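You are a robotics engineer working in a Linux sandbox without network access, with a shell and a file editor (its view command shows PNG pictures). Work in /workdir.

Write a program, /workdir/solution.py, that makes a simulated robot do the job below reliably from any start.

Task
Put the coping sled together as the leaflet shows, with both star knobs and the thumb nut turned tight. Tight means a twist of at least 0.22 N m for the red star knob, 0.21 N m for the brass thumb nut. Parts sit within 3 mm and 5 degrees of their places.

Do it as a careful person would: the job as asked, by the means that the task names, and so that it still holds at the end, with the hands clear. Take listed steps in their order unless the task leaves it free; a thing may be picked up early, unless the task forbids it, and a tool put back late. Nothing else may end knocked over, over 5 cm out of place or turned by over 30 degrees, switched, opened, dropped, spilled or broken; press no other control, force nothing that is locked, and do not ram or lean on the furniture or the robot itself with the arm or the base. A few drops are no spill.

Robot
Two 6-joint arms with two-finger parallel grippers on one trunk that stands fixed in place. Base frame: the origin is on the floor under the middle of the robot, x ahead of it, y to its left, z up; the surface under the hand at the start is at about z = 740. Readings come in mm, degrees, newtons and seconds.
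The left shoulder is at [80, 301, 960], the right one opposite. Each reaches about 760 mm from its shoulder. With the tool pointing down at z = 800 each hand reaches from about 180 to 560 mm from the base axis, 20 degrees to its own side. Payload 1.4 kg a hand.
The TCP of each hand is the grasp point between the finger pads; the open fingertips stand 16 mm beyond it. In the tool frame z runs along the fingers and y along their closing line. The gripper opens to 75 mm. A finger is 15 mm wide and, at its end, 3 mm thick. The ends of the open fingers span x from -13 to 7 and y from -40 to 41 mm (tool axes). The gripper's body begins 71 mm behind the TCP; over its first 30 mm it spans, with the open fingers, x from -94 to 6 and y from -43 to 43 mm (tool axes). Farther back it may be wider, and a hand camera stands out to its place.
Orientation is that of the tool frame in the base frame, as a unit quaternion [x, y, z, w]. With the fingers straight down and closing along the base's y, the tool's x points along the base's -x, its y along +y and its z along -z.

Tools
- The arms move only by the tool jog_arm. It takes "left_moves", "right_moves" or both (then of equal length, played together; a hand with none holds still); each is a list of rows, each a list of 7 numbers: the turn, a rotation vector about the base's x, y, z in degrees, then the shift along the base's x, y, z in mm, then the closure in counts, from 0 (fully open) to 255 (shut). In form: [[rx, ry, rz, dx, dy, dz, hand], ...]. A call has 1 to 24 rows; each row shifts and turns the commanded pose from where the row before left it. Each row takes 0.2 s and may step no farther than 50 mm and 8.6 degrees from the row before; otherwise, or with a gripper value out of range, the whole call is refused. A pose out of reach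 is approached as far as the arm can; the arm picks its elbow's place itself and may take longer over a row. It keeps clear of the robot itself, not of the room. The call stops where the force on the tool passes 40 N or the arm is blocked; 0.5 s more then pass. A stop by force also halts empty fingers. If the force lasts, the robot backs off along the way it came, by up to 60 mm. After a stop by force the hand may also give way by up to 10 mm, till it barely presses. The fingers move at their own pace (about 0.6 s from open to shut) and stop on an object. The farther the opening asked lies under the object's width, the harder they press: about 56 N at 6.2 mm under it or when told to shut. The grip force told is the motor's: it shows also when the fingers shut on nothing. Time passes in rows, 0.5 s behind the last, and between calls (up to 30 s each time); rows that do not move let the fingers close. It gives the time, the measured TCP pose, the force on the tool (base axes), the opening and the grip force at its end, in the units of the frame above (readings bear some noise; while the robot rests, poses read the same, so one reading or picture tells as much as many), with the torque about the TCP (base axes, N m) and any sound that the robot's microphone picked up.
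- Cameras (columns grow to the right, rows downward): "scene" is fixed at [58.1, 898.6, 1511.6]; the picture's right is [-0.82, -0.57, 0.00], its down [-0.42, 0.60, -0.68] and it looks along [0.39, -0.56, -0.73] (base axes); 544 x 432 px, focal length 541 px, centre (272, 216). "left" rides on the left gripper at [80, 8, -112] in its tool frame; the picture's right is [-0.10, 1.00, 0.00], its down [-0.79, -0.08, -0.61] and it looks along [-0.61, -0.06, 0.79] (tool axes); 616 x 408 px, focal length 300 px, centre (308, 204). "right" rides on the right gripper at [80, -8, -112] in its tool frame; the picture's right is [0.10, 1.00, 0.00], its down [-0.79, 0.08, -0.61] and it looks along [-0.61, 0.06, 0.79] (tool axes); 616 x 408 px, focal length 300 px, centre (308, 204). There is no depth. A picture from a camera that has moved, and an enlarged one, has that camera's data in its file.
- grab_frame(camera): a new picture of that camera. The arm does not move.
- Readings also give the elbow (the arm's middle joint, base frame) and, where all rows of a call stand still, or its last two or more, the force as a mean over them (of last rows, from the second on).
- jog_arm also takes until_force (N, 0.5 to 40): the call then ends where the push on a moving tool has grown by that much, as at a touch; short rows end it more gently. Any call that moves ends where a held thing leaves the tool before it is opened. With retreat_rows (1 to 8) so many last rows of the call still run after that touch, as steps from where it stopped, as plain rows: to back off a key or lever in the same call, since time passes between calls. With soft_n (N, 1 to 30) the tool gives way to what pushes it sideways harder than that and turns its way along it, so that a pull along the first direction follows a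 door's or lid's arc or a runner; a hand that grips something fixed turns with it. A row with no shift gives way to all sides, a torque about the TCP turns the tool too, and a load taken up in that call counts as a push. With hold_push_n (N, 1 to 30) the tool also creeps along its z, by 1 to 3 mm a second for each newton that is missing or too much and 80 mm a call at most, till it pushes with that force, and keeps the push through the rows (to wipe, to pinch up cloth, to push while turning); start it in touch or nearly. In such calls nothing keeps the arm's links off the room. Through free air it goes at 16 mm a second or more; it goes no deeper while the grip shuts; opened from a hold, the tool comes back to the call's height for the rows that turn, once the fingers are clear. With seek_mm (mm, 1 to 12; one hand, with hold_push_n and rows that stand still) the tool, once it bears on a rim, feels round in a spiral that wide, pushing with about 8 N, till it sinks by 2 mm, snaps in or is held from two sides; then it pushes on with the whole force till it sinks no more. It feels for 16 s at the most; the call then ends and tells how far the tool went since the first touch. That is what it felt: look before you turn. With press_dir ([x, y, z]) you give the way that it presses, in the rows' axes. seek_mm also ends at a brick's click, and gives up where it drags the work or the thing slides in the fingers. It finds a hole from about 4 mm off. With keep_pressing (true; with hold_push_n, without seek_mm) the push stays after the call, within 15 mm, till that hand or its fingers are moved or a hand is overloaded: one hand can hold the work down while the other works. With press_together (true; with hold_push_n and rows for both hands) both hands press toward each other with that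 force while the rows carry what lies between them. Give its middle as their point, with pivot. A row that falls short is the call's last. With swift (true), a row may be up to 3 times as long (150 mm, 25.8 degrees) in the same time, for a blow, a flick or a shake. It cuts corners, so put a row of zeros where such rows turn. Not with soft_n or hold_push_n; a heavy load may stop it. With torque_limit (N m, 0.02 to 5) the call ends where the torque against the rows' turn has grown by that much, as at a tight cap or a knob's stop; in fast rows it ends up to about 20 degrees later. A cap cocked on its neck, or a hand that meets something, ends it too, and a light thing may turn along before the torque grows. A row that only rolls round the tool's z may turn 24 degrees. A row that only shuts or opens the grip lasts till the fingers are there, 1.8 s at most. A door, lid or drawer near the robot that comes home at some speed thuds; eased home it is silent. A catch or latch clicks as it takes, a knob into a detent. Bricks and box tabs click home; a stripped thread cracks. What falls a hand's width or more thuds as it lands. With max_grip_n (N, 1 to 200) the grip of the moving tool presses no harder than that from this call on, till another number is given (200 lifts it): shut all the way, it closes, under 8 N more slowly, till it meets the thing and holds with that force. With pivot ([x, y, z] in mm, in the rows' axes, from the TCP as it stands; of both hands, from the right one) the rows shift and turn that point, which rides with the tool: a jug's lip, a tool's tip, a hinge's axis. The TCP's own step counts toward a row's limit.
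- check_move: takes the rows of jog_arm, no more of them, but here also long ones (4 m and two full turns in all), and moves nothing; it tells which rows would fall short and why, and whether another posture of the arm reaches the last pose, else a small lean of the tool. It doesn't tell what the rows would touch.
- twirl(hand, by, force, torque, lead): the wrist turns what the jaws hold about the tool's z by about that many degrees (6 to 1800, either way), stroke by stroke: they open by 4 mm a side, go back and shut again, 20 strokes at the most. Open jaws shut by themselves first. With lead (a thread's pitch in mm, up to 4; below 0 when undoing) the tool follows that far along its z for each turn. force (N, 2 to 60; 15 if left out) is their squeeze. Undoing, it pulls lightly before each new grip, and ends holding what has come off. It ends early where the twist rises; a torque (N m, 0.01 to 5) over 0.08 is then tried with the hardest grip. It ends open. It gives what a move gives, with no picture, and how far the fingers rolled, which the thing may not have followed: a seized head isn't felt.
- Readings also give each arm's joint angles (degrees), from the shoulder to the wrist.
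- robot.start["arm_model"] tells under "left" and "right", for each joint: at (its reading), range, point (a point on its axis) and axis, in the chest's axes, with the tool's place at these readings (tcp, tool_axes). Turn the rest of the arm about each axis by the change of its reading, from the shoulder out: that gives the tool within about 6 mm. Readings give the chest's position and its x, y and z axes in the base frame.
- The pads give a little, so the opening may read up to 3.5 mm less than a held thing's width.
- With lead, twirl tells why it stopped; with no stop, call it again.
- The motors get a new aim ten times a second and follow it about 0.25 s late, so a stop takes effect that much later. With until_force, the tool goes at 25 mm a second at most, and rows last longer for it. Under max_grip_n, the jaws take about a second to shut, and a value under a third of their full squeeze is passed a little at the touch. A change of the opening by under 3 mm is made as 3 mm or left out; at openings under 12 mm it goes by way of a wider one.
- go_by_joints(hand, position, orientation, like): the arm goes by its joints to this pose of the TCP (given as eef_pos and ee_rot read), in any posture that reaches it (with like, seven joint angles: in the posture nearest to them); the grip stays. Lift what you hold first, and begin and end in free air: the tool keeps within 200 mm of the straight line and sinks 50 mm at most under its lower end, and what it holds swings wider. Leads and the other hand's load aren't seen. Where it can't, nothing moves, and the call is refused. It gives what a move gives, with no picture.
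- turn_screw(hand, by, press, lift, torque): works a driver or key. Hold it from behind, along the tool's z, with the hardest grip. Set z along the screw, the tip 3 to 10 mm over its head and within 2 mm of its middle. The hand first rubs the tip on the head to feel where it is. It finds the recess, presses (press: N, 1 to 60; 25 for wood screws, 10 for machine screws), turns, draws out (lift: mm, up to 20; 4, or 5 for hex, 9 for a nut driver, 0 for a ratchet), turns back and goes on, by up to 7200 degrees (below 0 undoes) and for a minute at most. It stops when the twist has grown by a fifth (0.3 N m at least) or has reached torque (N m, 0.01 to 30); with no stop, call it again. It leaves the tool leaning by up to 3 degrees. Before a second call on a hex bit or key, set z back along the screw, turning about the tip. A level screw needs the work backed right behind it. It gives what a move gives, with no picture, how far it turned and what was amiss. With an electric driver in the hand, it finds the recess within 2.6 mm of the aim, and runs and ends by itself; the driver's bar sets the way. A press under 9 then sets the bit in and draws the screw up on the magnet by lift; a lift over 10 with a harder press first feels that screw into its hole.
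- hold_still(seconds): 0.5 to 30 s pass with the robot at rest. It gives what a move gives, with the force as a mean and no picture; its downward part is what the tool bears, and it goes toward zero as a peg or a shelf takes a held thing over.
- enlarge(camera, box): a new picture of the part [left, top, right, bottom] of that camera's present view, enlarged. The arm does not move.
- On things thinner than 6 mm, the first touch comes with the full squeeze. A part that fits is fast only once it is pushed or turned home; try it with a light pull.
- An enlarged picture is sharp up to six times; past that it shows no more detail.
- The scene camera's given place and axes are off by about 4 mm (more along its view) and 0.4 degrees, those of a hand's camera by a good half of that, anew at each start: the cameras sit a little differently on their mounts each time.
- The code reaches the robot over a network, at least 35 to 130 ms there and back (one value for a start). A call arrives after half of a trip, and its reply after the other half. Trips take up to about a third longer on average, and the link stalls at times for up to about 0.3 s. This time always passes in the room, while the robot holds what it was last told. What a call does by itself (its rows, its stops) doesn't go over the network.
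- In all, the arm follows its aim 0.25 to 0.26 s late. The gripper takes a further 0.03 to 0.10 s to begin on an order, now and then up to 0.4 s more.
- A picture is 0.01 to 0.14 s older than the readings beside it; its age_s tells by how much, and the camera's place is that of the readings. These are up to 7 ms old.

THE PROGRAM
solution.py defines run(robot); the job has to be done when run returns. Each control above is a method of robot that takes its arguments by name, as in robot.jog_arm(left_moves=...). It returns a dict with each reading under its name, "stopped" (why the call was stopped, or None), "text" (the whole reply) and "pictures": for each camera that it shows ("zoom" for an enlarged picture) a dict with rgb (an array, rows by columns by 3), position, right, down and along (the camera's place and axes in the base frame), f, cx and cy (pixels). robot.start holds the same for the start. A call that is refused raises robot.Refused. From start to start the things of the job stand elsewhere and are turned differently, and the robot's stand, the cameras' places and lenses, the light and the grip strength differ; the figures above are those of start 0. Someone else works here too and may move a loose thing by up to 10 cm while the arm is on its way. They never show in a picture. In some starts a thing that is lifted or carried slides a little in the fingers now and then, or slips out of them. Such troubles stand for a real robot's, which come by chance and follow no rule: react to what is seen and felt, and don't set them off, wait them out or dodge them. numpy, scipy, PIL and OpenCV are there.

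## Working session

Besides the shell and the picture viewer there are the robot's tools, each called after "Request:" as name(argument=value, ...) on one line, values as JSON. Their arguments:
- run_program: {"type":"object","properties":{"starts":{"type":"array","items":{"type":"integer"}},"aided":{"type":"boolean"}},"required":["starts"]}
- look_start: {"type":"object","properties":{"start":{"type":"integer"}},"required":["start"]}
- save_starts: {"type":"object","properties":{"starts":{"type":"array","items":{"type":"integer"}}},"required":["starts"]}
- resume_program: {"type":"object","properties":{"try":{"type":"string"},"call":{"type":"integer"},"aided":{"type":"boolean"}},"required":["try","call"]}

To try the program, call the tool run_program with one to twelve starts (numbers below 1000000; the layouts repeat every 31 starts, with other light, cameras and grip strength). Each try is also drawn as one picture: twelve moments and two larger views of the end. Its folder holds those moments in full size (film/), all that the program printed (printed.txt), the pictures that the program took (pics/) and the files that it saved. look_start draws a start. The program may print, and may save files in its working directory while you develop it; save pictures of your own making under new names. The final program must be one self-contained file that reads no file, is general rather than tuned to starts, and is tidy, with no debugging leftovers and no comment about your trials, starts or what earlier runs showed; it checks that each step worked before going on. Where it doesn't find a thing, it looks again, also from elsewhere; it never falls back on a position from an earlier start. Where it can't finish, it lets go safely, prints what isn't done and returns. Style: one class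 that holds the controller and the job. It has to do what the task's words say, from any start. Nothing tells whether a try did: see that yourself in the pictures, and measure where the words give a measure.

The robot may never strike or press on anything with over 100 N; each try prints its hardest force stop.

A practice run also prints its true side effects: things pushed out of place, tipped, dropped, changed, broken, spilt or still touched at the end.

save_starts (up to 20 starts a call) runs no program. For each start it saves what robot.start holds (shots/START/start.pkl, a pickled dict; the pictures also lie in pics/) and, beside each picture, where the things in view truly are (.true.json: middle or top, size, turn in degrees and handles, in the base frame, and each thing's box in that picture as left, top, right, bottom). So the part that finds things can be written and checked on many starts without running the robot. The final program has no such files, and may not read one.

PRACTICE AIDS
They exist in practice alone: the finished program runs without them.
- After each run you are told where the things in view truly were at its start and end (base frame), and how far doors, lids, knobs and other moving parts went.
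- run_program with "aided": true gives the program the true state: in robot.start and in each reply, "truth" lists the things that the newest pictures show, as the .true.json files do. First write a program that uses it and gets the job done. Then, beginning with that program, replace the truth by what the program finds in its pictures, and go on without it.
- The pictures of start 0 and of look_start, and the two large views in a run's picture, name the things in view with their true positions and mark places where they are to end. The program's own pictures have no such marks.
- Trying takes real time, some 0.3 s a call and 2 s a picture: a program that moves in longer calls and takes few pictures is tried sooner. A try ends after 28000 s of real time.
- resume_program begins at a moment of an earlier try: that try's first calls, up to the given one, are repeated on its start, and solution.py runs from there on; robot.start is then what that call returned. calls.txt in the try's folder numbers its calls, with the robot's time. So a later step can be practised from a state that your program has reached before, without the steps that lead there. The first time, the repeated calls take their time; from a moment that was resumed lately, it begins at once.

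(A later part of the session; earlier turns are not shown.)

```bash
cd /workdir && cat src/p_survey.py src/q_grasp.py src/r_handle.py
```

```text
    # ------------------------------------------------------------ finding things

    def survey(self, stations):
        """Takes pictures of the table from stations given as swing, reach, height, yaw and tilt."""
        views = []
        for arm in sorted(self.arms.values(), key=lambda arm: arm.parked):
            side = SIDE[arm.name]
            self.fingers(arm, 75)
            for swing, reach, height, yaw, tilt in stations:
                point = apply(arm.root @ turn("z", side * swing), (reach, 0, 0))
                goal = self.solve(arm, tool_pose((*point[:2], TABLE + height), side * yaw, tilt))
                if goal is not None and self.travel(arm, goal):
                    views.append(self.look(arm))
                    if arm.mount is arm.told_mount:
                        self.calibrate_mount(arm)
        return views

    def viewpoints(self, point, away):
        """Arms and joint angles, the easiest first, from which a camera has a point in free view that far away."""
        points, found = self.obstacles(), []
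        for arm in self.arms.values():
            for yaw, tilt in product(range(0, 360, 20), (5, 20, 35)):
                pose = tool_pose(point, yaw, tilt) @ shift(-apply(arm.mount, (0, -0.3 * away, 0.95 * away)))
                cost = TILTS[5] * tilt / 30 + 2 * arm.parked + self.effort(arm, pose, pose, 75, points, 8)
                if cost < np.inf and self.clearance(arm, self.solve(arm, pose), 75, points) > 15:
                    found.append(Record(cost=cost, arm=arm, yaw=yaw, angles=self.solve(arm, pose)))
        chosen = []
        for candidate in sorted(found, key=lambda candidate: candidate.cost):
            if all(abs(wrap(candidate.yaw - other.yaw)) > 45 for other in chosen):
                chosen.append(candidate)
        return chosen

    def search(self, part):
        """Looks for a part round the place where it was, from several sides; tells whether it was found."""
        for viewpoint in self.viewpoints(part.pose[:3, 3], 290)[:4]:
            viewpoint.arm.closure = 0
            if self.travel(viewpoint.arm, viewpoint.angles) and part in self.notice(self.look(viewpoint.arm)):
                return True
        part.pose = None
        return False

    def map_table(self, views):
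        """Finds the table's top and the leaflet that stands on it."""
        wood, white = (np.max([plan_view(view, self.camera(view), colour_mask(name, view.image), 0) for view in views], 0)
                       for name in ("wood", "white"))
        score, pose = match_rectangle(white * (1 - wood), wood, (210, 96), 25, range(-178, 0, 2))
        if score > 0.3:
            self.fixtures["leaflet"] = pose @ shift(0, -96, 0), LEAFLET_SKIN
        labels, _ = ndimage.label(ndimage.binary_opening(wood > 0.5, iterations=2))
        top = labels == np.bincount(labels[labels > 0]).argmax()
        self.table = ConvexHull(GRID[top][:, :2]).equations

    def inside_table(self, points):
        """How far some points stay from the table's edge."""
        return -(np.atleast_2d(points)[:, :2] @ self.table[:, :2].T + self.table[:, 2]).max()

    def sightings(self, view, kinds=KINDS):
        """The loose parts that a view seems to show, each with a measure of how sure that is."""
        camera, seen = self.camera(view), []
        for kind in kinds:
            for overlap, pose in match_blobs(view, camera, kind, [(shift(0, 0, PEG_HEIGHT * (kind is WASHER)), kind.period)]):
                beyond_base = (np.abs(apply(inv(self.base_pose()), pose[:3, 3])[:2]) - (125, 75)).max()
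                if beyond_base < 0 or self.inside_table(pose[:3, 3]) < 0 or self.behind_leaflet(pose[:3, 3]):
                    continue
                found = max((fit_part(kind, view, inv(camera) @ pose @ turn("z", flip), np.diag([1, 1, 8, 5, 5, 4.0]) ** 2,
                                      view.fingers, 5) for flip in ((0, 180) if kind is GUARD else (0,))),
                            key=lambda found: found.share)
                sure = overlap * found.share * wood_around(view, kind.shape, found.pose)
                if sure > 0.15:
                    seen.append(Record(kind=kind, pose=levelled(camera @ found.pose), sure=sure,
                                       weight=(sure / found.pose[2, 3]) ** 2))
        return seen

    def behind_leaflet(self, point):
        if "leaflet" not in self.fixtures:
            return False
        x, y, _ = apply(inv(self.fixtures["leaflet"][0]), point)
        return abs(x) < 210 and y > 0

    def find_parts(self, views):
        """Gives each loose part the place where most views show one of its kind."""
        seen = sorted((s for view in views for s in self.sightings(view)), key=lambda s: -s.weight)
        groups = []
        for s in seen:
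            group = next((g for g in groups if g[0].kind is s.kind and apart(g[0].pose, s.pose) < 28), None)
            groups.append([s]) if group is None else group.append(s)
        loose = [part for part in self.parts if not part.mounted]
        for part in loose:
            part.pose = None
        for group in sorted(groups, key=lambda g: -sum(s.sure ** 2 for s in g)):
            kind, pose = group[0].kind, group[0].pose.copy()
            pose[:3, 3] = np.average([s.pose[:3, 3] for s in group], 0, [s.weight for s in group])
            part = next((part for part in loose if part.kind is kind and part.pose is None), None)
            others = self.obstacles(fixed=False)
            if part and distance(others, moved(kind.shape.solids, pose)) > -2:
                part.pose = pose

    def find_board(self):
        """The peg board lies under the two washers."""
        poses = [part.pose for part in self.parts if part.kind is WASHER and part.pose is not None]
        if "board" not in self.fixtures and len(poses) == 2 and abs(apart(*poses) - 60) < 15:
            a, b = (pose[:2, 3] for pose in poses)
            self.fixtures["board"] = on_table(*(a + b) / 2, np.degrees(np.arctan2(*(b - a)[::-1]))), BOARD_SKIN

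    # ------------------------------------------------------------ choosing grasps

    def effort(self, arm, pose, start, opening, points, bound=np.inf):
        """How awkward it is to come straight to a tool pose from a start; infinite if that is over a bound."""
        path, joints, room = [], np.inf, np.inf
        for step in np.linspace(0, start[:3, 3] - pose[:3, 3], 4):
            path.append(self.solve(arm, shift(step) @ pose))
            joints = min(joints, 0 if path[-1] is None else self.room_in_joints(arm, path[-1]))
            if joints < 3 or 25 / joints > bound:
                return np.inf
        for angles in path:
            room = min(room, self.clearance(arm, angles, opening, points))
            if room < 2 or 25 / joints + 15 / room > bound:
                return np.inf
        return 25 / joints + 15 / room

    def options(self, kind, pose, points, rise=None):
        """For each arm and each way to hold a part at a pose: the least effort and the heading that has it.

        With a rise the pose is a seat, to which the part comes straight down from that height.
        """
        points = points[(points[:, 2] > pose[2, 3] + 1) & (norm(points[:, :2] - pose[:2, 3], axis=1) < 420)]
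        step = 180 if kind.period > 100 else 36 if kind is KNOB and not rise else 15
        best = {}
        for arm in self.arms.values():
            for tilt, cost in TILTS.items():
                for heading in np.arange(0, 360, step) + 90 * (kind is KNOB):
                    key = arm.name, tilt, heading * (kind.period == 360)
                    bound, tool = best.get(key, (30,))[0], pose @ grasp_on(kind, heading, tilt)
                    start = shift(0, 0, rise) @ tool if rise else hover_over(kind, tool)
                    effort = cost + self.effort(arm, tool, start, kind.width + 16, points, bound - cost)
                    if effort < bound:
                        best[key] = effort, heading
        return best

    @staticmethod
    def link(starts, ends, target):
        """The cheapest way to take a part with one set of options and leave it at a target with another."""
        ways = [Record(cost=starts[key][0] + ends[key][0], hand=key[0], tilt=key[1], heading=starts[key][1],
                       target=target @ turn("z", ends[key][1] - starts[key][1])) for key in starts if key in ends]
        return min(ways, key=lambda way: way.cost, default=Record(cost=np.inf))

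    def spots(self, kind, points, wish, count):
        """Free places on the table for a part: those with the least of a function of the place."""
        cells = GRID[::4, ::4].reshape(-1, 3)
        near, found = cKDTree(points[:, :2]), []
        for cell in cells[np.argsort(wish(cells))]:
            if all(norm(cell - pose[:3, 3]) > 45 for pose in found):
                for yaw in range(0, kind.period, 45) if kind.period > 100 else [0]:
                    outline = apply(on_table(*cell[:2], yaw), kind.skin[::5])
                    if self.inside_table(outline) > 20 and near.query(outline[:, :2])[0].min() > 24:
                        found.append(on_table(*cell[:2], yaw))
            if len(found) >= count:
                break
        return found

    def spans(self, points):
        """How far some points are from the left and from the right shoulder."""
        return np.array([norm(points[..., :2] - arm.root[:2, 3], axis=-1) for arm in self.arms.values()])

    def plan(self, part, seat):
        """The next carry that brings a part to its seat: straight there, or to a spot where it is taken anew."""
        kind, points, target = part.kind, self.obstacles([part]), self.base_pose() @ seat
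        starts = self.options(kind, part.pose, points)
        ends = self.options(kind, target, points, entries(seat)[0] + 25)
        best = self.link(starts, ends, target)
        best.seated = True
        if best.cost > RELAY_COST + 6:
            for spot in self.spots(kind, points, lambda cells: self.spans(cells).max(0) + abs(cells[:, 0] - 380), 12):
                there = self.options(kind, spot, points)
                way = self.link(starts, there, spot)
                way.cost += RELAY_COST + self.link(there, ends, target).cost
                way.seated = False
                best = min(best, way, key=lambda way: way.cost)
        return best if best.cost < np.inf else None

    # ------------------------------------------------------------ taking and leaving parts

    def move(self, arm, pose, pace=0.4, **options):
        """Takes the tool straight to a pose nearby."""
        here = self.tool(arm)
        path = [inverse(self.root(arm), between(here, pose, share))
                for share in np.linspace(0, 1, int(norm(gap(here, pose)[3:]) / 10) + 2)[1:]]
        return all(q is not None for q in path) and self.drive(arm, path, pace, **options)

    def levers(self, arm, point):
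        """The tool's turn and the shift of a point that rides with it, for one degree of each joint."""
        rates = jacobian(self.root(arm), self.angles(arm))
        rates[3:] += np.cross(np.radians(rates[:3].T), point - self.tool(arm)[:3, 3]).T
        return rates

    def nudge(self, arm, rates, step):
        """Makes a small step, given in units of its tolerance, with the joints whose stick and slip harm it least."""
        best = (np.inf, None)
        for chosen in product((0, 1), repeat=6):
            used = rates * chosen
            change = np.linalg.solve(used.T @ used + np.eye(6) * 0.02, used.T @ step)
            change *= np.abs(change) > 0.08
            cost = norm(rates @ change - step) ** 2 + norm(rates * 0.13 * (change != 0)) ** 2 + 99 * (not change.any())
            best = min(best, (cost, change), key=lambda choice: choice[0])
        return self.drive(arm, [self.angles(arm) + best[1]], hold=2)

    def close_up(self, arm, kind, in_camera, margin=8.0):
        return self.look(arm, apply(in_camera, kind.skin), margin)

    def notice(self, view):
        """Brings the places of the loose parts up to date with a view; gives the parts that it shows."""
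        loose = [part for part in self.parts if part.pose is not None and not part.mounted]
        pairs = [(apart(part.pose, s.pose), part, s) for s in self.sightings(view) for part in loose if part.kind is s.kind]
        shown, used = [], []
        for moved_by, part, s in sorted(pairs, key=lambda pair: pair[0]):
            if moved_by < (135 if s.sure > 0.4 else 25) and part not in shown and s not in used:
                if distance(self.obstacles([part], fixed=False), moved(part.kind.shape.solids, s.pose)) > -2:
                    shown.append(part)
                    used.append(s)
                    part.pose = s.pose if s.sure > 0.3 else part.pose
        return shown

    def measure_loose(self, arm, part, doubt):
        """Fits a part that lies within some mm of where it is thought to be; tells whether it is there."""
        kind = part.kind
        view = self.close_up(arm, kind, inv(self.tool(arm) @ arm.mount) @ part.pose, 6 + doubt)
        camera = self.camera(view)
        spread = np.diag([0.6, 0.6, doubt * 100 / kind.radius, doubt, doubt, doubt]) ** 2
        found = fit_part(kind, view, inv(camera) @ part.pose, spread, self.blockers(view, part), doubt)
        if found.share > 0.5:
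            part.pose = levelled(camera @ found.pose)
        return found.share > 0.5

    def measure_held(self, arm, closely=False):
        """Fits the part between the fingers, which may have slid; tells whether it is still there."""
        part, kind = arm.held, arm.held.kind
        if abs(arm.width + 1.5 - kind.width) > 4:
            return False
        to_part = np.kron(np.eye(2), (arm.mount @ part.in_camera)[:3, :3].T)
        spread = to_part @ np.diag([1, 3, 1.5, 2.5, 1.5, 2.5]) ** 2 @ to_part.T
        spread[2, 2] += 6 ** 2 * (kind is KNOB)
        views = [self.close_up(arm, kind, part.in_camera, 7)]
        found = fit_part(kind, views[0], part.in_camera, spread, views[0].fingers, 5)
        if found.share < 0.5:
            return False
        change = to_vector(inv(part.in_camera) @ found.pose)
        if closely and kind.period > 100:
            thirds = np.array_split(kind.skin[np.argsort(kind.skin[:, 0])], 3)
            views = [self.look(arm, apply(found.pose, third), 2) for third in thirds]
        if part.spread is not None and norm(change[3:]) < 2 and norm(change[:2]) < 2:
            found = fit(kind.shape, kind.rim, views, part.in_camera, part.spread + spread * 0.01, views[0].fingers, 1.5, found.pose)
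        elif len(views) > 1:
            found = fit(kind.shape, kind.rim, views, part.in_camera, spread, views[0].fingers, 1.5, found.pose)
        part.in_camera, part.spread = found.pose, found.spread
        return True

    def held_pose(self, arm):
        return self.tool(arm) @ arm.mount @ arm.held.in_camera

    def tool_for(self, arm, pose):
        """The tool's pose that puts the held part at a pose."""
        return pose @ inv(arm.mount @ arm.held.in_camera)

    def take(self, part, way):
        """Picks a part up; False if it is not where it was, or does not stay in the fingers."""
        arm, kind, planned = self.arms[way.hand], part.kind, part.pose
        grasp = grasp_on(kind, way.heading, way.tilt)
        arm.closure = closure_for(kind.width + 20)
        if not self.travel(arm, self.solve(arm, hover_over(kind, part.pose @ grasp))):
            return False
        shown = self.notice(self.look(arm))
        if part in shown and apart(part.pose, planned) > 20:
            return False
        if not self.measure_loose(arm, part, 3 if part in shown else 8):
            self.search(part)
            return False
        part.pose = nearest_twin(kind, part.pose, planned)
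        if self.effort(arm, part.pose @ grasp, self.tool(arm), kind.width + 16, self.around(part)) == np.inf:
            return False
        self.move(arm, shift(0, 0, 10) @ part.pose @ grasp, hold=2)
        self.measure_loose(arm, part, 2)
        part.pose = nearest_twin(kind, part.pose, planned)
        self.move(arm, part.pose @ grasp, hold=2)
        self.fingers(arm, 0)
        arm.held, part.in_camera, part.spread = part, inv(self.tool(arm) @ arm.mount) @ part.pose, None
        if not self.measure_held(arm):
            self.let_go(arm)
            return False
        part.pose = None
        self.rise(arm, HOVER)
        return self.measure_held(arm, closely=True)

    def around(self, part):
        points = self.obstacles([part])
        return points[points[:, 2] > part.pose[2, 3] + 1]

    def let_go(self, arm, rise=HOVER):
        part = arm.held
        part.pose, arm.held = levelled(self.held_pose(arm)), None
        self.fingers(arm, part.kind.width + 14)
        self.rise(arm, rise)

    def set_down(self, arm, pose):
        """Leaves the held part on the table."""
        if not self.travel(arm, self.solve(arm, shift(0, 0, 30) @ self.tool_for(arm, pose))) or not self.measure_held(arm):
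            return False
        self.move(arm, shift(0, 0, 6) @ self.tool_for(arm, pose))
        self.move(arm, shift(0, 0, -3) @ self.tool_for(arm, pose), 0.15, free=False)
        part = arm.held
        self.let_go(arm)
        return self.measure_loose(arm, part, 4)

    # ------------------------------------------------------------ putting parts on the studs and pins

    def misfit(self, arm, goal):
        """Looks at the base; gives the held part's pose and the step to a goal given in the base's frame."""
        to_camera = inv(self.tool(arm) @ arm.mount) @ self.base_pose()
        tips = np.array([*STUDS.values(), *[(*p, PIN_TOP) for p in PINS]])
        tips = tips[norm(tips[:, :2] - goal[:2, 3], axis=1) < max(arm.held.kind.radius, 30)]
        views = [self.look(arm), self.look(arm, apply(to_camera, tips), 20)]
        base = self.measure_base(views)
        if base is None:
            return None, None
        here = self.held_pose(arm)
        step = gap(here, nearest_twin(arm.held.kind, base @ goal, here, seated=True))
        return here, step

    def aim(self, arm, goal):
        """Puts the held part where the shoulder alone takes it down to a goal; gives the shoulder's turn for that."""
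        span = arm.held.kind.span
        tolerance = np.array([1.2, 1.2, 20 / max(span, 3), 0.4, 0.4, 2.5])
        for tries in range(12):
            here, step = self.misfit(arm, goal)
            if here is None:
                return None
            rates = self.levers(arm, here[:3, 3])
            arc = rates[:, 1] / rates[5, 1]
            rest = step - arc * step[5]
            miss = norm(rest[3:5]) + span * np.radians(abs(rest[2]))
            if miss < 0.6 + 0.07 * tries and norm(rest[:2]) < 2.5 and -12 < step[5] < -2:
                return step[5] / rates[5, 1]
            rates[:5] -= np.outer(arc[:5], rates[5])
            self.nudge(arm, rates / tolerance[:, None], np.r_[rest[:5], step[5] + 7] / tolerance)
        return None

    def lower(self, arm, seat, height):
        """Takes the held part down over its seat to a height; gives the height that it gets to."""
        while True:
            here = inv(self.base_pose() @ seat) @ self.held_pose(arm)
            goal = max(height, here[2, 3] - 18)
            pose = nearest_twin(arm.held.kind, self.base_pose() @ seat @ shift(0, 0, goal), self.held_pose(arm), True)
            self.move(arm, self.tool_for(arm, pose), 0.25, free=False)
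            reached = (inv(self.base_pose() @ seat) @ self.held_pose(arm))[2, 3]
            if goal == height or reached > goal + 7:
                return reached

    def thread_on(self, arm, seat):
        """Puts the held part over its studs and pins and takes it down to its seat."""
        levels = entries(seat)
        start = self.tool_for(arm, self.base_pose() @ shift(0, 0, levels[0] + 22) @ seat)
        if not self.travel(arm, self.solve(arm, start)) or not self.measure_held(arm):
            return False
        self.misfit(arm, seat)
        self.move(arm, self.tool_for(arm, self.base_pose() @ shift(0, 0, levels[0] + 7) @ seat), hold=2)
        for attempt in range(5):
            angle = self.aim(arm, shift(0, 0, levels[0] - 0.7) @ seat)
            if angle is None:
                return False
            self.drive(arm, [self.angles(arm) + (0, angle + 0.5, 0, 0, 0, 0)], 0.15, free=False)
            self.misfit(arm, shift(0, 0, levels[0]) @ seat)
            if arm.held.kind in (KNOB, NUT):
                return True
            if self.lower(arm, seat, levels[0] - 10) < levels[0] - 4:
                break
            self.misfit(arm, shift(0, 0, levels[0]) @ seat)
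            self.rise(arm, 7, 0.2)
        else:
            return False
        reached = self.lower(arm, seat, -4)
        self.misfit(arm, seat)
        return reached < 4
```

```bash
cd /workdir && cat dev/build.py dev/ed.py dev/spy.py dev/trace.py dev/t15.py dev/rp.py dev/vv.py dev/mont.py dev/lay.py dev/tru.py; ls runs | tail -20; python3 dev/lay.py
```

```text
import sys,glob
parts=[open(f).read() for f in sorted(glob.glob('/workdir/src/[a-z]_*.py'))]
s=''.join(parts)
open('/workdir/dev/core.py','w').write(s)
for f in sys.argv[1:]: s+='\n\n'+open(f).read()
open('/workdir/solution.py','w').write(s)
def sub(p,a,b,n=1):
    p='/workdir/'+p;s=open(p).read();assert a in s,(p,a);open(p,'w').write(s.replace(a,b) if n==0 else s.replace(a,b,n))
def cut(p,a,b,new):
    p='/workdir/'+p;s=open(p).read();i=s.index(a);j=s.index(b,i+1) if b else len(s);open(p,'w').write(s[:i]+new+s[j:])
import pickle,re
np.set_printoptions(precision=2,suppress=True,linewidth=200)
class Spy:
    def __init__(s,r): s.r=r;s.start=r.start;s.Refused=r.Refused;s.last=None;s.n=0;s.T={};s.clock=0;s.note(r.start)
    def note(s,r):
        for t in r.get('truth') or []: s.T[(t['name'],tuple(t['centre']))]=t
    def __getattr__(s,n):
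        f=getattr(s.r,n)
        def g(**k):
            s.last=f(**k);s.n+=1;s.note(s.last);s.clock=s.last.get('clock',s.clock)
            if n not in('grab_frame','enlarge'):
                t=' / '.join(l for l in s.last['text'].split('\n') if l.strip() and not re.match(r'(left_|right_|chest|clock|truth|left joints|right joints)',l))
                if t: print('   #%d %s: %s'%(s.n,n,t[:300]))
            return s.last
        return g
import builtins,sys
_out=open('log.txt','w')
def print(*a,**k): builtins.print(*a,file=_out,flush=True)
def say(*a): builtins.print(*a);print(*a)
import time,os
def _wrap(name,fmt):
    f=getattr(SledBuilder,name)
    def g(S,*a,**k):
        t=time.process_time();r=f(S,*a,**k)
        try: m=fmt(S,r,*a,**k)
        except Exception as e: m='fmt error %r'%e
        if m is not None: print('[%d %.0fs] %s %s'%(S.robot.n,S.robot.clock,name,m))
        return r
    setattr(SledBuilder,name,g)
LASTFIT=[None]
_fit=fit
def fit(shape,colour,views,prior,spread,blockers=(),reach=6.0,start=None):
    r=_fit(shape,colour,views,prior,spread,blockers,reach,start);r.d=to_vector(inv(prior)@r.pose);LASTFIT[0]=r
    if DRAW: paint(views[-1],shape,r.pose,blockers,'base')
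    return r
_fp=fit_part
def fit_part(kind,view,prior,spread,blockers,reach):
    global DRAW
    d=DRAW;DRAW=0;r=_fp(kind,view,prior,spread,blockers,reach);DRAW=d;r.d=to_vector(inv(prior)@r.pose);LASTFIT[0]=r
    if spread[2,2]!=64: paint(view,kind.shape,r.pose,blockers,kind.name.split()[-1])
    return r
DRAW=1
_look=SledBuilder.look
def look(S,*a,**k):
    v=_look(S,*a,**k);v.n=S.robot.n;return v
SledBuilder.look=look
def _f():
    r=LASTFIT[0];return 'sh %.2f/%.2f n %d d %s'%(r.share,r.ends,r.count,r.d.round(1))
LOG=[]
def look(S,arm,*a,**k):
    v=_look(S,arm,*a,**k);v.n=S.robot.n
    LOG.append(dict(n=v.n,h=arm.name,q=v.q.copy(),way=v.way.copy(),width=v.opening,state=S.state.copy(),cov=S.covariance.astype(np.float32),mount=arm.mount,wood=arm.wood,base=S.base,table=S.table,
        fix={k:f[0] for k,f in S.fixtures.items()},parts=[dict(pose=p.pose,mounted=p.mounted,seat=p.seat,in_camera=p.in_camera,held=p is arm.held,rest=getattr(p,'rest',None)) for p in S.parts],
        pic=dict(f=v.f,centre=v.centre,pose=v.pose)))
    with open('views.pkl','ab') as f: pickle.dump(LOG.pop(),f)
    return v
SledBuilder.look=look

def paint(v,shape,pose,blockers,tag):
    im=v.raw.astype(np.uint8).copy();P,N,G=contour(shape,pose,blockers)
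    for u,g in zip(project(v,apply(pose,P)),G):
        if abs(u).max()<1e4: cv2.circle(im,(int((u[0]-.5)*16),int((u[1]-.5)*16)),16,[(0,255,0),(0,255,255),(255,255,0),(255,0,255)][g],-1,cv2.LINE_AA,4)
    cv2.imwrite('f%04d_%s.jpg'%(v.n,tag),im[...,::-1])
_wrap('measure_loose',lambda S,r,*a:_f())
_wrap('measure_held',lambda S,r,arm,*a,**k:'%s w %.1f %s'%(r,arm.width,_f()))
_wrap('misfit',lambda S,r,arm,goal:'z%.0f %s | %s'%(goal[2,3],r[1].round(1),_f()))
_wrap('lower',lambda S,r,arm,s,h:'to %.0f got %.1f F %s'%(h,r,arm.force))
_wrap('aim',lambda S,r,*a:r)
_wrap('plan',lambda S,r,p,s:'%s %s'%(p.kind.name,r and (r.hand,r.tilt,r.heading,round(r.cost,1),r.seated,r.target[:3,3],round(yaw_of(r.target)))))
def run(robot):
    robot=Spy(robot);S=SledBuilder(robot)
    for arm in S.arms.values(): S.take_over(arm)
    V=S.survey(STATIONS)
    for arm in S.arms.values(): arm.wood=wood_colour([v for v in V if v.arm is arm])
    V=[S.develop(v) for v in V]
    S.base=S.find_base(V);S.map_table(V);S.find_parts(V);S.find_board()
    print(S.base,S.state[:3],[(p.kind.name,None if p.pose is None else p.pose[:3,3].round()) for p in S.parts])
    for part,(kind,seat) in list(zip(S.parts,STEPS))[:9]:
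        for _ in range(4):
            way=S.plan(part,seat)
            if way is None: return
            arm=S.arms[way.hand]
            if not S.take(part,way):
                print('take failed')
                if arm.held or part.pose is None: return
                continue
            if not way.seated:
                print('set down',S.set_down(arm,way.target));continue
            seat=inv(S.base_pose())@way.target;seat=kind_seat(S,part,seat)
            if not S.thread_on(arm,seat): print('thread_on failed');return
            if kind is KNOB: return
            S.let_go(arm,entries(seat)[0]+20);part.mounted=True;part.seat=seat;S.look(arm)
            break
def kind_seat(S,part,seat):
    s=STEPS[[p is part for p in S.parts].index(True)][1]
    return nearest_twin(part.kind,s,seat,True)
_nudge=SledBuilder.nudge
def nudge(S,arm,*a):
    d=S.drive;q0=arm.q.copy();w0=arm.way.copy();c0=arm.command.copy();want=[]
    def drive(arm,path,*aa,**k): want.append(path[-1]-S.angles(arm));return d(arm,path,*aa,**k)
    S.drive=drive;r=_nudge(S,arm,*a);del S.drive
    print('    want',want[0],'got',arm.q-q0)
    return r
SledBuilder.nudge=nudge
from vv import *
def logs(run):
    f=open(f'/workdir/runs/{run}/views.pkl','rb');L=[]
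    while 1:
        try: L.append(pickle.load(f))
        except EOFError: break
    P=[p for p in sorted(glob.glob(f'/workdir/runs/{run}/pics/*.png'),key=lambda p:int(p.split('/')[-1].split('_')[0])) if '/000_' not in p]
    for e,p in zip(L,P[len(P)-len(L):]): e['file']=p
    return {e['n']:e for e in L}
def replay(run,n,L=None):
    e=(L or logs(run))[n];s=int(run.split('start')[1].split('_')[0])
    S=SledBuilder(Record(start=pickle.load(open('/workdir/shots/0/start.pkl','rb'))));a=S.arms[e['h']]
    S.state,S.covariance,S.base,S.table=e['state'],e['cov'].astype(float),e['base'],e['table'];a.mount,a.wood,a.q,a.way,a.width=e['mount'],e['wood'],e['q'],e['way'],e['width']
    S.fixtures={k:(p,{'leaflet':LEAFLET_SKIN,'board':BOARD_SKIN}[k]) for k,p in e['fix'].items()}
    for p,d in zip(S.parts,e['parts']):
        p.__dict__.update(d)
        if d['held']: a.held=p
    raw=np.array(Image.open(e['file']).convert('RGB'),np.float32)
    v=Record(raw=raw,size=np.array(raw.shape[1::-1]),arm=a,q=e['q'],way=e['way'],opening=e['width'],**e['pic'])
    return S,S.develop(v)
import os;os.system('python3 /workdir/dev/build.py >/dev/null; true') if 0 else None
import glob
exec(''.join(open(f).read() for f in sorted(glob.glob('/workdir/src/[a-z]_*.py'))))
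import pickle,json,time
from PIL import Image
from data import *
def load(path):
    d=json.load(open(path+'.json'));d['rgb']=np.array(Image.open(path+'.png').convert('RGB'));return nview(d)
def woodof(im):
    c=im.reshape(-1,3)[::7]+1;a=c[:,0]/c[:,1];b=c[:,1]/c[:,2];m=(a>1.0)&(a<1.35)&(b>1.12)&(b<1.55)&(c[:,1]>90)
    return np.median(c[m],0)
def nview(pic,wood=None):
    v=read_picture(pic);v.image=v.raw/(woodof(v.raw) if wood is None else wood).astype(np.float32);return v
def draw(view,shape,pose,k=1,blockers=(),im=None):
    if im is None: im=cv2.resize(view.raw.astype(np.uint8),None,fx=k,fy=k,interpolation=cv2.INTER_CUBIC)
    P,N,G=contour(shape,pose,blockers)
    for u,g in zip(project(view,apply(pose,P))*k,G):
        if abs(u).max()<1e4: cv2.circle(im,(int((u[0]-.5)*16),int((u[1]-.5)*16)),14,[(0,255,0),(0,255,255),(255,255,0),(255,0,255)][g],-1,cv2.LINE_AA,4)
    return im
def save(ims,cols=3,f='/tmp/m.png',k=1):
    H=max(i.shape[0] for i in ims);W=max(i.shape[1] for i in ims)
    M=np.zeros((H*((len(ims)+cols-1)//cols),W*cols,3),np.uint8)
    for i,im in enumerate(ims): M[i//cols*H:i//cols*H+im.shape[0],i%cols*W:i%cols*W+im.shape[1]]=im
    if k!=1: M=cv2.resize(M,None,fx=k,fy=k,interpolation=cv2.INTER_AREA)
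    cv2.imwrite(f,M[...,::-1])
def tune(items,make,p0,sig,colour,rounds=4,reach=1.5,spread=(2,2,2,5,5,5)):
    """items: [views,pose,blockers,(extra)]; make(p,item)->shape. Fits shape numbers with the poses free."""
    p=np.array(p0,float);sig=np.array(sig,float);S=np.diag(np.array(spread,float)**2)
    from scipy.spatial import cKDTree
    for r in range(rounds):
        H=np.diag(1/sig**2);g=(p-p0)/sig**2;ms=[];cache={}
        for it in items:
            views,pose,bl=it[:3];key=it[3] if len(it)>3 else 0
            if key not in cache: cache[key]=[make(p+d,key) for d in np.vstack([p*0,np.eye(len(p))*.02])]
            sh=cache[key];f=fit(sh[0],colour,views,pose,S,bl,reach if r else max(reach,3));it[1]=pose=f.pose
            P,N,G=contour(sh[0],pose,bl);D=[]
            for s2 in sh[1:]:
                P2=contour(s2,pose,bl)[0];d,i=cKDTree(P2).query(P);D.append(((P2[i]-P)*N).sum(1)/.02*(d<.2))
            D=np.array(D).T;J=[];R=[];W=[]
            for v in views:
                X=apply(pose,P);u=project(v,X);ok=in_frame(v,u,3)
                if not ok.any(): continue
                sc=v.f/X[ok,2];n=unit((N[ok]@pose[:3,:3].T)[:,:2]);o,t=find_edges(v,u[ok],n,max(2,reach*np.median(sc)),colour,G[ok]<=1)
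                nz=np.hypot(.35/sc,.12);R.append(-o/sc);W.append(t/(1+(o/sc/nz)**2/2)/(2*nz)**2);J.append(np.c_[D[ok],np.radians(np.cross(P[ok],N[ok])),N[ok]])
            if not J: continue
            J=np.vstack(J);R=np.concatenate(R);W=np.concatenate(W);n=len(p);A=J.T*W@J;b=J.T@(W*R);A[n:,n:]+=inv(S)
            K=A[:n,n:]@inv(A[n:,n:]);H+=A[:n,:n]-K@A[n:,:n];g+=b[:n]-K@b[n:];ms.append(np.median(abs(R)))
        p=p-np.linalg.solve(H,g).clip(-1.5,1.5)
    print('p',p,'\nsd',np.sqrt(np.diag(inv(H))),'med %.3f'%np.median(ms))
    return p
def offline(s):
    T,log,M,_=survey(s)
    R=Record(start=pickle.load(open(f'/workdir/shots/{s}/start.pkl','rb')));S=SledBuilder(R);V=[]
    for e in log:
        v=read_picture(e['pic']);a=v.arm=S.arms[e['h']];v.q=refine(a.root,e['q'],v.pose@inv(a.told_mount),.3);v.way=e['way'];v.opening=e['width'];v.tag=e['tag'];V.append(v)
    for a in S.arms.values():
        a.wood=wood_colour([v for v in V if v.arm is a]);z=[v for v in V if v.arm is a and v.tag=='fingers'][0]
        S.look=lambda *k:S.develop(z);S.calibrate_mount(a);assert a.mount is not a.told_mount
    V=[S.develop(v) for v in V if v.tag=='survey']
    import lay
    TT={(t['name'],tuple(t['centre'])):t for t in lay.truth(s)+T}
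    if s==0: TT[1]=dict(name='brass thumb nut',centre=[677,-15,748],yaw=57)
    if s==13: TT[1]=dict(name='black spacer',centre=[438,-311,747],yaw=57)
    return S,V,list(TT.values())
import sys
from PIL import Image, ImageDraw
def mont(files,out='/tmp/m.png',cols=3,scale=1.0):
    ims=[Image.open(f).convert('RGB') for f in files]
    W=int(max(i.width for i in ims)*scale);H=int(max(i.height for i in ims)*scale)
    rows=(len(ims)+cols-1)//cols
    M=Image.new('RGB',(W*cols,H*rows))
    for i,(im,f) in enumerate(zip(ims,files)):
        if scale!=1: im=im.resize((int(im.width*scale),int(im.height*scale)),Image.LANCZOS)
        ImageDraw.Draw(im).text((3,3),f.split('/')[-1],fill=(255,255,0))
        M.paste(im,((i%cols)*W,(i//cols)*H))
    M.save(out)
if __name__=='__main__':
    mont(sys.argv[3:],cols=int(sys.argv[1]),scale=float(sys.argv[2]))
import json,glob,sys
import numpy as np
def truth(s):
    out={}
    for f in sorted(glob.glob(f'/workdir/shots/{s}/pics/*.true.json')):
        d=json.load(open(f))
        l=d if isinstance(d,list) else d.get('things',d)
        for t in l:
            out[(t['name'],tuple(np.round(t.get('centre',t.get('middle')))))]=t
    return list(out.values())
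if __name__=='__main__':
    print(open(glob.glob('/workdir/shots/0/pics/*.true.json')[0]).read()[:900])
    for s in range(16):
        print(s,' | '.join(f"{t['name'].split()[-1][:5]} {t['centre'][0]:.0f},{t['centre'][1]:.0f},{t.get('yaw',0):.0f}" for t in sorted(truth(s),key=lambda t:t['name'])))
NAMES={'guard':GUARD,'block':FENCE,'spacer':SPACER,'bar':BAR,'washer':WASHER,'knob':KNOB,'grip':GRIP,'nut':NUT}
def from_truth(S,T):
    S.parts=[];S.fixtures={}
    for t in T:
        n=t['name'].split()[-1];x,y,z=t['centre'];yaw=t.get('yaw',0)
        if n=='base': S.state[:3]=x,y,yaw;S.base=True
        elif n=='leaflet': S.fixtures['leaflet']=(on_table(x,y,yaw)@shift(0,-96,0),LEAFLET_SKIN)
        elif n=='board': S.fixtures['board']=(on_table(x,y,yaw),BOARD_SKIN)
        elif n in NAMES:
            k=NAMES[n];P=on_table(x,y,yaw+90*(k is FENCE),17*(k is WASHER))
            if k is GUARD: P=P@shift(0,-2.5,0)
            S.parts.append(Record(kind=k,pose=P,mounted=False,seat=None,in_camera=None))
013_start10
013_start11
013_start13
013_start15
013_start2
013_start3
013_start5
013_start6
013_start8
014_start1
014_start5
014_start9
015_start1
016_start1
017_start1
018_start1
019_start1
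020_start1
020_start15
021_start15
{"time_s": 0.0, "things": [{"name": "green sled base", "centre": [435.0, 268.0, 787.0], "size": [250.0, 150.0, 94.0], "yaw": -92.0, "tilt": 0, "foot_top_z": [740.0, 834.0], "box": [226, 152, 362, 265]}, {"name": "cherry fence block", "centre": [485.0, 508.0, 749.0], "size": [26.0, 108.0, 18.0], "yaw": -10.0, "tilt": 0, "foot_top_z": [740.0, 758.0], "box": [168, 249, 226, 299]}, {"name": "black spacer", "centre": [454.0, -141.0, 747.0], "size": [20.0, 19.0, 14.0], "yaw": 162.0, "tilt": 0, "foot_top_z": [740.0, 754.0], "box": [378, 95, 388, 104]}, {"name": "thick steel washer", "centre": [412.0, 23.0, 759.0], "size": [28.0, 27.0, 5.0], "yaw": -86.0, "tilt": 0, "foot_top_z": [757.0, 762.0], "box": [360, 133, 373, 143]}, {"name": "cherry fence block", "centre": [351.0, 458.0, 749.0], "size": [26.0, 108.0, 18.0], "yaw": -98.0, "tilt": 0, "foot_top_z": [740.0, 758.0], "box": [250, 266, 307, 31
0 space 454,-141,162 | space 376,94,131 | bar 371,634,-143 | block 485,508,-10 | block 351,458,-98 | base 435,268,-92 | leafl 665,239,-88 | guard 623,531,-170 | board 414,-7,-86 | knob 317,285,-7 | knob 490,84,45 | washe 412,23,-86 | washe 417,-37,-86 | grip 292,158,109
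1 space 407,-238,31 | space 537,-14,-97 | bar 396,547,-45 | nut 521,-94,-39 | block 297,389,-10 | block 393,434,74 | base 431,152,-33 | leafl 694,184,-90 | guard 500,433,102 | board 368,-81,-93 | knob 615,-147,31 | knob 304,-106,74 | washe 370,-51,-93 | washe 367,-111,-93 | grip 297,-210,72
2 space 419,-274,-130 | space 446,-43,153 | bar 500,464,-134 | nut 634,-140,-100 | block 668,374,-47 | block 379,93,166 | base 582,43,-79 | guard 482,274,-15 | board 450,-186,-89 | knob 676,-292,-139 | knob 379,-165,162 | washe 450,-156,-89 | washe 451,-216,-89 | grip 518,-156,-171
3 space 388,-132,83 | space 298,159,102 | bar 362,458,-165 | nut 323,-264,122 | block 358,224,110 | block 305,315,104 | base 453,33,83 | leafl 657,2,-91 | guard 622,314,13 | board 406,-220,-96 | knob 296,-90,-29 | knob 482,-185,24 | washe 409,-190,-96 | washe 402,-250,-96 | grip 358,-370,169
4 space 357,-105,-65 | space 339,44,-18 | bar 396,417,-18 | nut 411,-210,23 | block 347,251,173 | block 456,289,-31 | base 504,78,-109 | guard 612,412,61 | knob 609,-290,125 | knob 418,-112,-116 | washe 585,-125,-96 | washe 579,-185,-96 | grip 513,-199,-99
5 space 447,-207,-23 | space 368,-74,-124 | bar 393,487,-60 | nut 519,-230,179 | block 455,338,37 | block 291,276,-97 | base 386,147,-172 | leafl 644,84,-90 | guard 268,454,-95 | board 282,-33,-89 | knob 420,-64,-91 | knob 436,-362,-172 | washe 282,-3,-89 | washe 282,-63,-89 | grip 250,-276,-80
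6 space 379,-225,140 | space 376,12,171 | bar 426,493,75 | nut 647,-112,39 | block 428,308,-77 | block 452,390,-94 | base 560,114,-86 | guard 620,375,-118 | board 491,-93,-97 | roset 315,-810,-180 | knob 384,-304,92 | knob 443,-231,172 | washe 495,-64,-97 | washe 488,-123,-97 | grip 506,-252,-9
7 space 299,244,174 | space 307,-12,-17 | bar 334,571,-142 | nut 412,-178,166 | block 315,394,84 | block 454,531,165 | base 457,202,-93 | leafl 688,200,-88 | guard 482,400,170 | board 465,-33,-107 | roset 215,-710,180 | knob 621,-160,-45 | knob 583,-65,-53 | washe 474,-5,-107 | washe 456,-62,-107 | grip 307,120,116
8 space 292,123,54 | space 441,-361,107 | bar 370,453,-85 | nut 323,-167,-170 | block 429,220,-88 | block 317,273,-92 | base 489,16,-97 | guard 499,400,-123 | board 508,-193,-67 | knob 663,-236,83 | knob 506,-428,160 | washe 496,-165,-67 | washe 519,-220,-67 | grip 379,-215,77
9 space 483,-260,-96 | space 397,-130,-47 | bar 503,498,58 | nut 427,-234,-132 | block 540,328,59 | block 432,-5,179 | base 552,105,-84 | guard 412,213,-107 | knob 371,-42,-79 | knob 713,-235,77 | washe 503,-92,-55 | washe 538,-141,-55 | grip 777,-162,-140
10 space 370,-96,67 | space 311,-451,159 | bar 344,365,-46 | nut 521,-212,18 | block 314,161,17 | block 436,197,-172 | base 487,-39,-95 | guard 510,240,-97 | board 419,-297,-95 | knob 358,43,86 | knob 495,-464,-98 | washe 422,-267,-95 | washe 417,-327,-95 | grip 301,-215,65
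11 space 474,-265,-3 | space 694,-116,-81 | bar 431,531,104 | nut 622,-71,24 | block 515,334,-69 | block 363,330,-29 | base 497,154,-88 | leafl 721,176,-91 | guard 503,516,-97 | roset 265,-760,180 | knob 389,-148,-174 | knob 364,66,-64 | washe 535,-59,-119 | washe 506,-112,-119 | grip 537,-279,17
12 space 407,-78,172 | space 666,-241,-46 | bar 523,472,25 | nut 565,-221,167 | block 401,324,2 | block 594,92,3 | base 442,99,99 | guard 623,353,-21 | board 478,-174,-87 | knob 578,-78,-73 | knob 563,-155,-20 | washe 476,-144,-87 | washe 480,-204,-87 | grip 471,-354,138
13 space 622,87,161 | bar 474,439,-46 | nut 601,-178,175 | block 545,237,-80 | block 708,370,148 | base 508,41,-88 | guard 390,233,-84 | board 505,-237,-95 | knob 617,-247,167 | knob 648,-328,111 | washe 508,-207,-95 | washe 503,-267,-95 | grip 470,-140,169
14 space 400,-155,173 | space 346,-170,77 | bar 440,475,153 | nut 432,-90,-18 | block 375,43,-104 | block 367,235,-24 | base 531,153,-90 | guard 567,502,-79 | board 503,-65,-87 | roset 265,-810,180 | knob 355,-52,-174 | knob 520,-184,-68 | washe 502,-35,-87 | washe 505,-95,-87 | grip 590,-94,-68
15 space 334,-30,47 | space 462,95,-161 | bar 373,625,72 | nut 461,-60,143 | block 302,207,24 | block 350,485,111 | base 456,262,-81 | leafl 683,224,-89 | guard 537,514,-9 | board 537,32,-86 | knob 463,31,-53 | knob 689,-65,-67 | washe 535,62,-86 | washe 539,2,-86 | grip 272,109,-17
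```

View /workdir/start0/pics/000_scene.png

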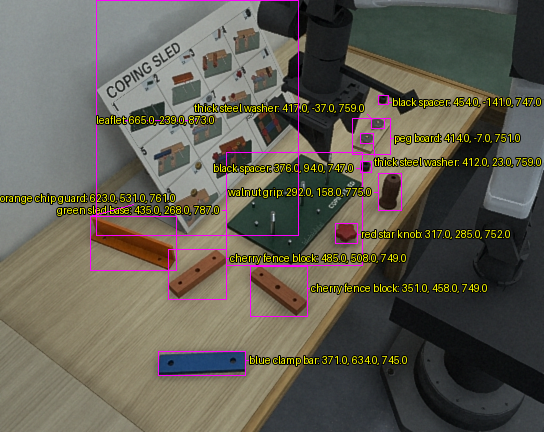

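```bash
cd /workdir && ls runs/020_start15 | head -80; cat runs/020_start15/log.txt | cut -c1-220 | tail -90; cat dev/t16.py
```

```text
calls.txt
f0006_base.jpg
f0007_base.jpg
f0009_base.jpg
f0011_base.jpg
f0013_base.jpg
f0015_base.jpg
f0019_base.jpg
f0024_base.jpg
f0028_base.jpg
f0030_base.jpg
f0032_base.jpg
f0034_base.jpg
f0040_guard.jpg
f0042_guard.jpg
f0050_base.jpg
f0052_base.jpg
f0054_base.jpg
f0057_base.jpg
f0060_base.jpg
f0063_base.jpg
f0066_base.jpg
f0069_base.jpg
f0072_base.jpg
f0075_base.jpg
f0078_base.jpg
f0081_base.jpg
f0084_base.jpg
f0087_base.jpg
f0091_base.jpg
f0097_block.jpg
f0099_block.jpg
f0107_base.jpg
f0109_base.jpg
f0111_base.jpg
f0114_base.jpg
f0117_base.jpg
f0120_base.jpg
f0123_base.jpg
f0130_base.jpg
f0136_block.jpg
f0138_block.jpg
f0146_base.jpg
f0150_base.jpg
f0153_base.jpg
f0156_base.jpg
f0159_base.jpg
f0162_base.jpg
f0167_base.jpg
film
film.png
log.txt
pics
printed.txt
solution.py
views.pkl
True [457.35 263.66 279.06] [('chip guard', array([539., 517., 741.])), ('fence block', array([303., 207., 742.])), ('fence block', array([350., 488., 740.])), ('spacer', array([336., -32., 737.])), ('spacer', array([465
[36 42s] plan chip guard ('left', 15, np.int64(0), np.float64(2.5), True, array([516.6, 273.1, 752. ]), -81)
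[40 53s] measure_loose sh 0.98/1.00 n 262 d [ 0.5 -0.   0.  -0.7  0.1  0.8]
[42 56s] measure_loose sh 0.98/1.00 n 232 d [ 0.4 -0.1 -0.  -0.1 -0.4 -0.4]
[45 59s] measure_held True w 5.3 sh 0.98/1.00 n 117 d [ 0.4 -0.2 -0.1  0.2  0.1  0.4]
[50 61s] measure_held True w 5.3 sh 0.99/1.00 n 160 d [-0.  -0.  -0.1 -0.1  0.   0.2]
[52 65s] measure_held True w 5.3 sh 1.00/1.00 n 120 d [ 0.   0.1 -0.1 -0.3 -0.   0.4]
[54 65s] misfit z12 [ -0.3  -0.9   0.8   3.    1.8 -29.1] | sh 0.98/1.00 n 158 d [ 0.2 -0.2  0.2  0.7 -1.4  0.8]
[57 67s] misfit z23 [-0.  -0.3  0.2 -1.   1.4 -7.1] | sh 0.89/0.96 n 109 d [ 0.1 -0.1  0.   0.6 -0.3  0.2]
    want [ 0.    0.    0.   -0.43  0.39  0.2 ] got [-0.01 -0.1  -0.05 -0.19  0.92  0.48]
[60 69s] misfit z23 [-0.6 -0.2 -0.3 -1.5 -0.1 -6.1] | sh 0.98/1.00 n 103 d [ 0.1 -0.2 -0.   0.9  0.5  1. ]
    want [ 0.    0.   -0.21  0.    0.   -0.33] got [ 0.01 -0.08  0.01 -0.01 -0.05 -0.33]
[63 70s] misfit z23 [-0.6 -0.1 -0.4 -2.1 -0.2 -6.5] | sh 0.95/0.96 n 100 d [ 0.  -0.2 -0.1  1.4 -0.1  0.6]
    want [ 0.    0.    0.    0.    0.   -0.48] got [ 0.08 -0.01 -0.07  0.06 -0.02 -0.74]
[66 72s] misfit z23 [-0.6  0.2  0.3 -3.3 -0.3 -7. ] | sh 0.97/1.00 n 102 d [-0.1 -0.1 -0.   1.  -0.6 -0. ]
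    want [0.   0.   0.   0.   0.   0.39] got [ 0.02 -0.04  0.02  0.03  0.04  0.58]
[69 73s] misfit z23 [-0.6  0.1 -0.2 -3.1 -0.2 -7.1] | sh 0.95/0.96 n 100 d [-0.  -0.2 -0.1  1.1 -0.  -0.1]
[69 73s] aim 0.9349236635797633
[72 74s] misfit z24 [-0.5 -0.4 -0.2 -1.9  0.2 -2.9] | sh 0.95/0.96 n 99 d [ 0.  -0.1  0.1  0.1  0.1 -0.1]
[73 76s] lower to 2 got 14.5 F [ 8.2 -1.1 11.8]
[75 76s] misfit z24 [-0.3 -0.2 -0.2 -2.2  0.6 -2.8] | sh 0.97/0.96 n 101 d [ 0.   0.   0.1 -0.9  0.6 -0.6]
[78 78s] misfit z23 [-0.3 -0.4 -0.2 -3.1  0.5 -8.9] | sh 0.96/1.00 n 103 d [ 0.1 -0.   0.1 -0.3  0.3  0.7]
    want [ 0.    0.25  0.    0.    0.   -0.46] got [ 0.01  0.78  0.08 -0.11  0.06 -0.39]
[81 79s] misfit z23 [-0.3 -0.9  0.1 -1.2  0.3 -3.9] | sh 0.96/1.00 n 99 d [ 0.  -0.   0.   0.1  0.1  0.5]
    want [ 0.   -0.41  0.    0.    0.   -0.13] got [ 0.08 -0.13 -0.13  0.07  0.04 -0.44]
[84 80s] misfit z23 [-0.3 -0.8  0.4 -1.5  0.1 -4. ] | sh 0.96/1.00 n 99 d [ 0.1 -0.1  0.1  0.1  0.3  0.8]
[84 80s] aim 0.530498247698082
[87 82s] misfit z24 [-0.4 -1.6  0.4 -0.3 -0.5  4.2] | sh 0.80/1.00 n 100 d [-0.1 -0.2  0.1  0.8 -1.1 -0.2]
[88 84s] lower to 2 got 2.8 F [11.5 -0.2 -1.6]
[89 85s] lower to -4 got 1.7 F [ 8.7 -0.3  4.8]
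[91 85s] misfit z12 [-0.3 -0.3 -0.1 -0.3  0.1 -2.2] | sh 0.95/0.95 n 94 d [-0.  -0.1  0.  -0.2 -0.1 -0.5]
[94 88s] plan fence block ('left', 15, np.int64(180), np.float64(3.8), True, array([430.33, 355.54, 752.  ]), -171)
[97 91s] measure_loose sh 1.00/1.00 n 120 d [-0.2  0.1 -0.   0.2  0.2  0. ]
[99 94s] measure_loose sh 1.00/1.00 n 120 d [-0.1  0.  -0.  -0.1  0.1 -0.9]
[102 96s] measure_held True w 25.0 sh 1.00/1.00 n 79 d [-0.2 -0.1 -0.   0.4 -1.7  0.2]
[107 98s] measure_held True w 25.0 sh 1.00/1.00 n 97 d [ 0.1 -0.  -0.   0.1  0.   0.1]
[109 102s] measure_held True w 25.0 sh 0.97/0.96 n 76 d [-0.1 -0.   0.   0.  -0.1  0. ]
[111 102s] misfit z12 [  0.4   0.4  -0.2   0.1   1.7 -85.7] | sh 1.00/1.00 n 96 d [ 0.1  0.3 -0.1 -2.1  1.3  0.3]
[114 104s] misfit z74 [-0.   0.1 -0.3  0.3 -0.1 -6.7] | sh 1.00/1.00 n 91 d [-0.1  0.2 -0.1 -0.7 -0.4 -0.2]
    want [ 0.    0.    0.   -0.64  0.    0.  ] got [ 0.04 -0.16 -0.04 -0.29 -0.12  0.05]
[117 105s] misfit z74 [-0.1  0.5 -0.3 -1.4 -0.3 -6.8] | sh 1.00/1.00 n 90 d [-0.1  0.1 -0.  -0.8 -0.1 -0.3]
    want [ 0.    0.    0.   -0.26  0.    0.  ] got [ 0.11 -0.11  0.08 -0.34 -0.09 -0.  ]
[120 107s] misfit z74 [-0.2  0.9 -0.3 -3.1 -0.5 -7. ] | sh 1.00/1.00 n 89 d [-0.1  0.1 -0.  -0.5 -0.  -0.1]
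[120 107s] aim 1.133886483642357
[123 108s] misfit z75 [ 0.1 -0.7 -0.3  0.6  0.1  3.6] | sh 0.91/1.00 n 88 d [-0.   0.1  0.  -0.4  0.   0.1]
[124 110s] lower to 53 got 53.7 F [ 0.6 -0.4  3.8]
[128 116s] lower to -4 got 0.5 F [1.2 0.7 8.1]
[130 116s] misfit z12 [ 0.1  0.  -0.3  0.7  0.4 -1. ] | sh 1.00/1.00 n 97 d [ 0.1  0.1 -0.3  0.3  1.1 -0.9]
[133 120s] plan fence block ('left', 15, np.int64(0), np.float64(2.6), True, array([445.18, 261.71, 752.  ]), 9)
[136 122s] measure_loose sh 1.00/1.00 n 120 d [-0.1 -0.1  0.1 -0.5  0.   0.3]
[138 124s] measure_loose sh 1.00/1.00 n 120 d [-0.1  0.  -0.1 -0.3 -0.1 -0.5]
[141 127s] measure_held True w 25.0 sh 1.00/1.00 n 79 d [ 0.1  0.  -0.1 -0.   0.8  0.2]
[146 129s] measure_held True w 25.0 sh 1.00/1.00 n 100 d [-0.  0. -0. -0. -0. -0.]
[148 132s] measure_held True w 24.9 sh 0.95/0.98 n 75 d [ 0.2 -0.2 -0.   0.1  0.1 -2.1]
[150 132s] misfit z12 [ -0.2  -1.    0.2   6.1   2.5 -76.9] | sh 0.94/0.97 n 92 d [ 0.1  0.1  0.1 -0.5  0.4 -0. ]
[153 134s] misfit z74 [ 0.1  0.3  0.1 -2.4  2.2 -9.2] | sh 0.97/0.97 n 91 d [-0.1  0.2  0.1 -0.8 -0.6  0.2]
    want [ 0.    0.35  0.   -0.18  0.56  0.  ] got [-0.01  0.41  0.02 -0.23  0.62 -0.  ]
[156 135s] misfit z74 [-0.2  0.1  0.  -2.6  1.  -6.2] | sh 0.98/0.98 n 95 d [-0.   0.1  0.1  0.1 -0.3  0. ]
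    want [0.   0.   0.   0.   0.19 0.  ] got [ 0.04 -0.13 -0.01  0.1   0.03 -0.02]
[159 136s] misfit z74 [-0.2  0.2  0.  -2.7  0.8 -6.2] | sh 0.98/0.98 n 96 d [-0.   0.1  0.1  0.2 -0.2 -0.2]
[159 136s] aim 0.9683067424946611
[162 138s] misfit z75 [-0.4 -1.1  0.1  0.6  0.4  3. ] | sh 0.97/0.98 n 107 d [ 0.1  0.1  0.1 -0.2  0.2  0.2]
[163 140s] lower to 53 got 54.2 F [ 7.5 -2.6 -1.2]
[165 143s] lower to -4 got 41.6 F [-2.3  0.2 14.4]
[167 143s] misfit z12 [  0.1   0.1   0.2  -1.1   0.7 -42.3] | sh 0.89/0.85 n 107 d [-0.   0.2  0.1 -0.6  0.3 -1.1]
thread_on failed
def run(robot):
    robot=Spy(robot);S=SledBuilder(robot);a=S.arms['left'];S.take_over(a)
    S.drive(a,[S.solve(a,tool_pose([450,250,900],-20,15))]);out=[]
    def step(d,hold=0,tag=''):
        S.play(a,[a.command+d],hold);out.append((tag,a.command.copy(),a.q.copy(),robot.clock))
    s=np.array([1,1,1,-1,1,1.])
    for size,n in ((.1,25),(.3,12),(1,6)):
        for sg in (1,-1):
            step(sg*s*FRICTION*1.6,0,'rev')
            for i in range(n): step(sg*s*size,0,'s%g'%size)
            for i in range(2): step(0*s,0,'wait')
    for j in range(6):
        step(s*FRICTION*2.5,0,'rev');step(s*.3,0,'all')
        for i in range(3): step(s*.3*np.eye(6)[j],0,'j%d'%j)
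        step(-s*FRICTION*3,0,'back')
    pickle.dump(out,open('log.pkl','wb'))
```

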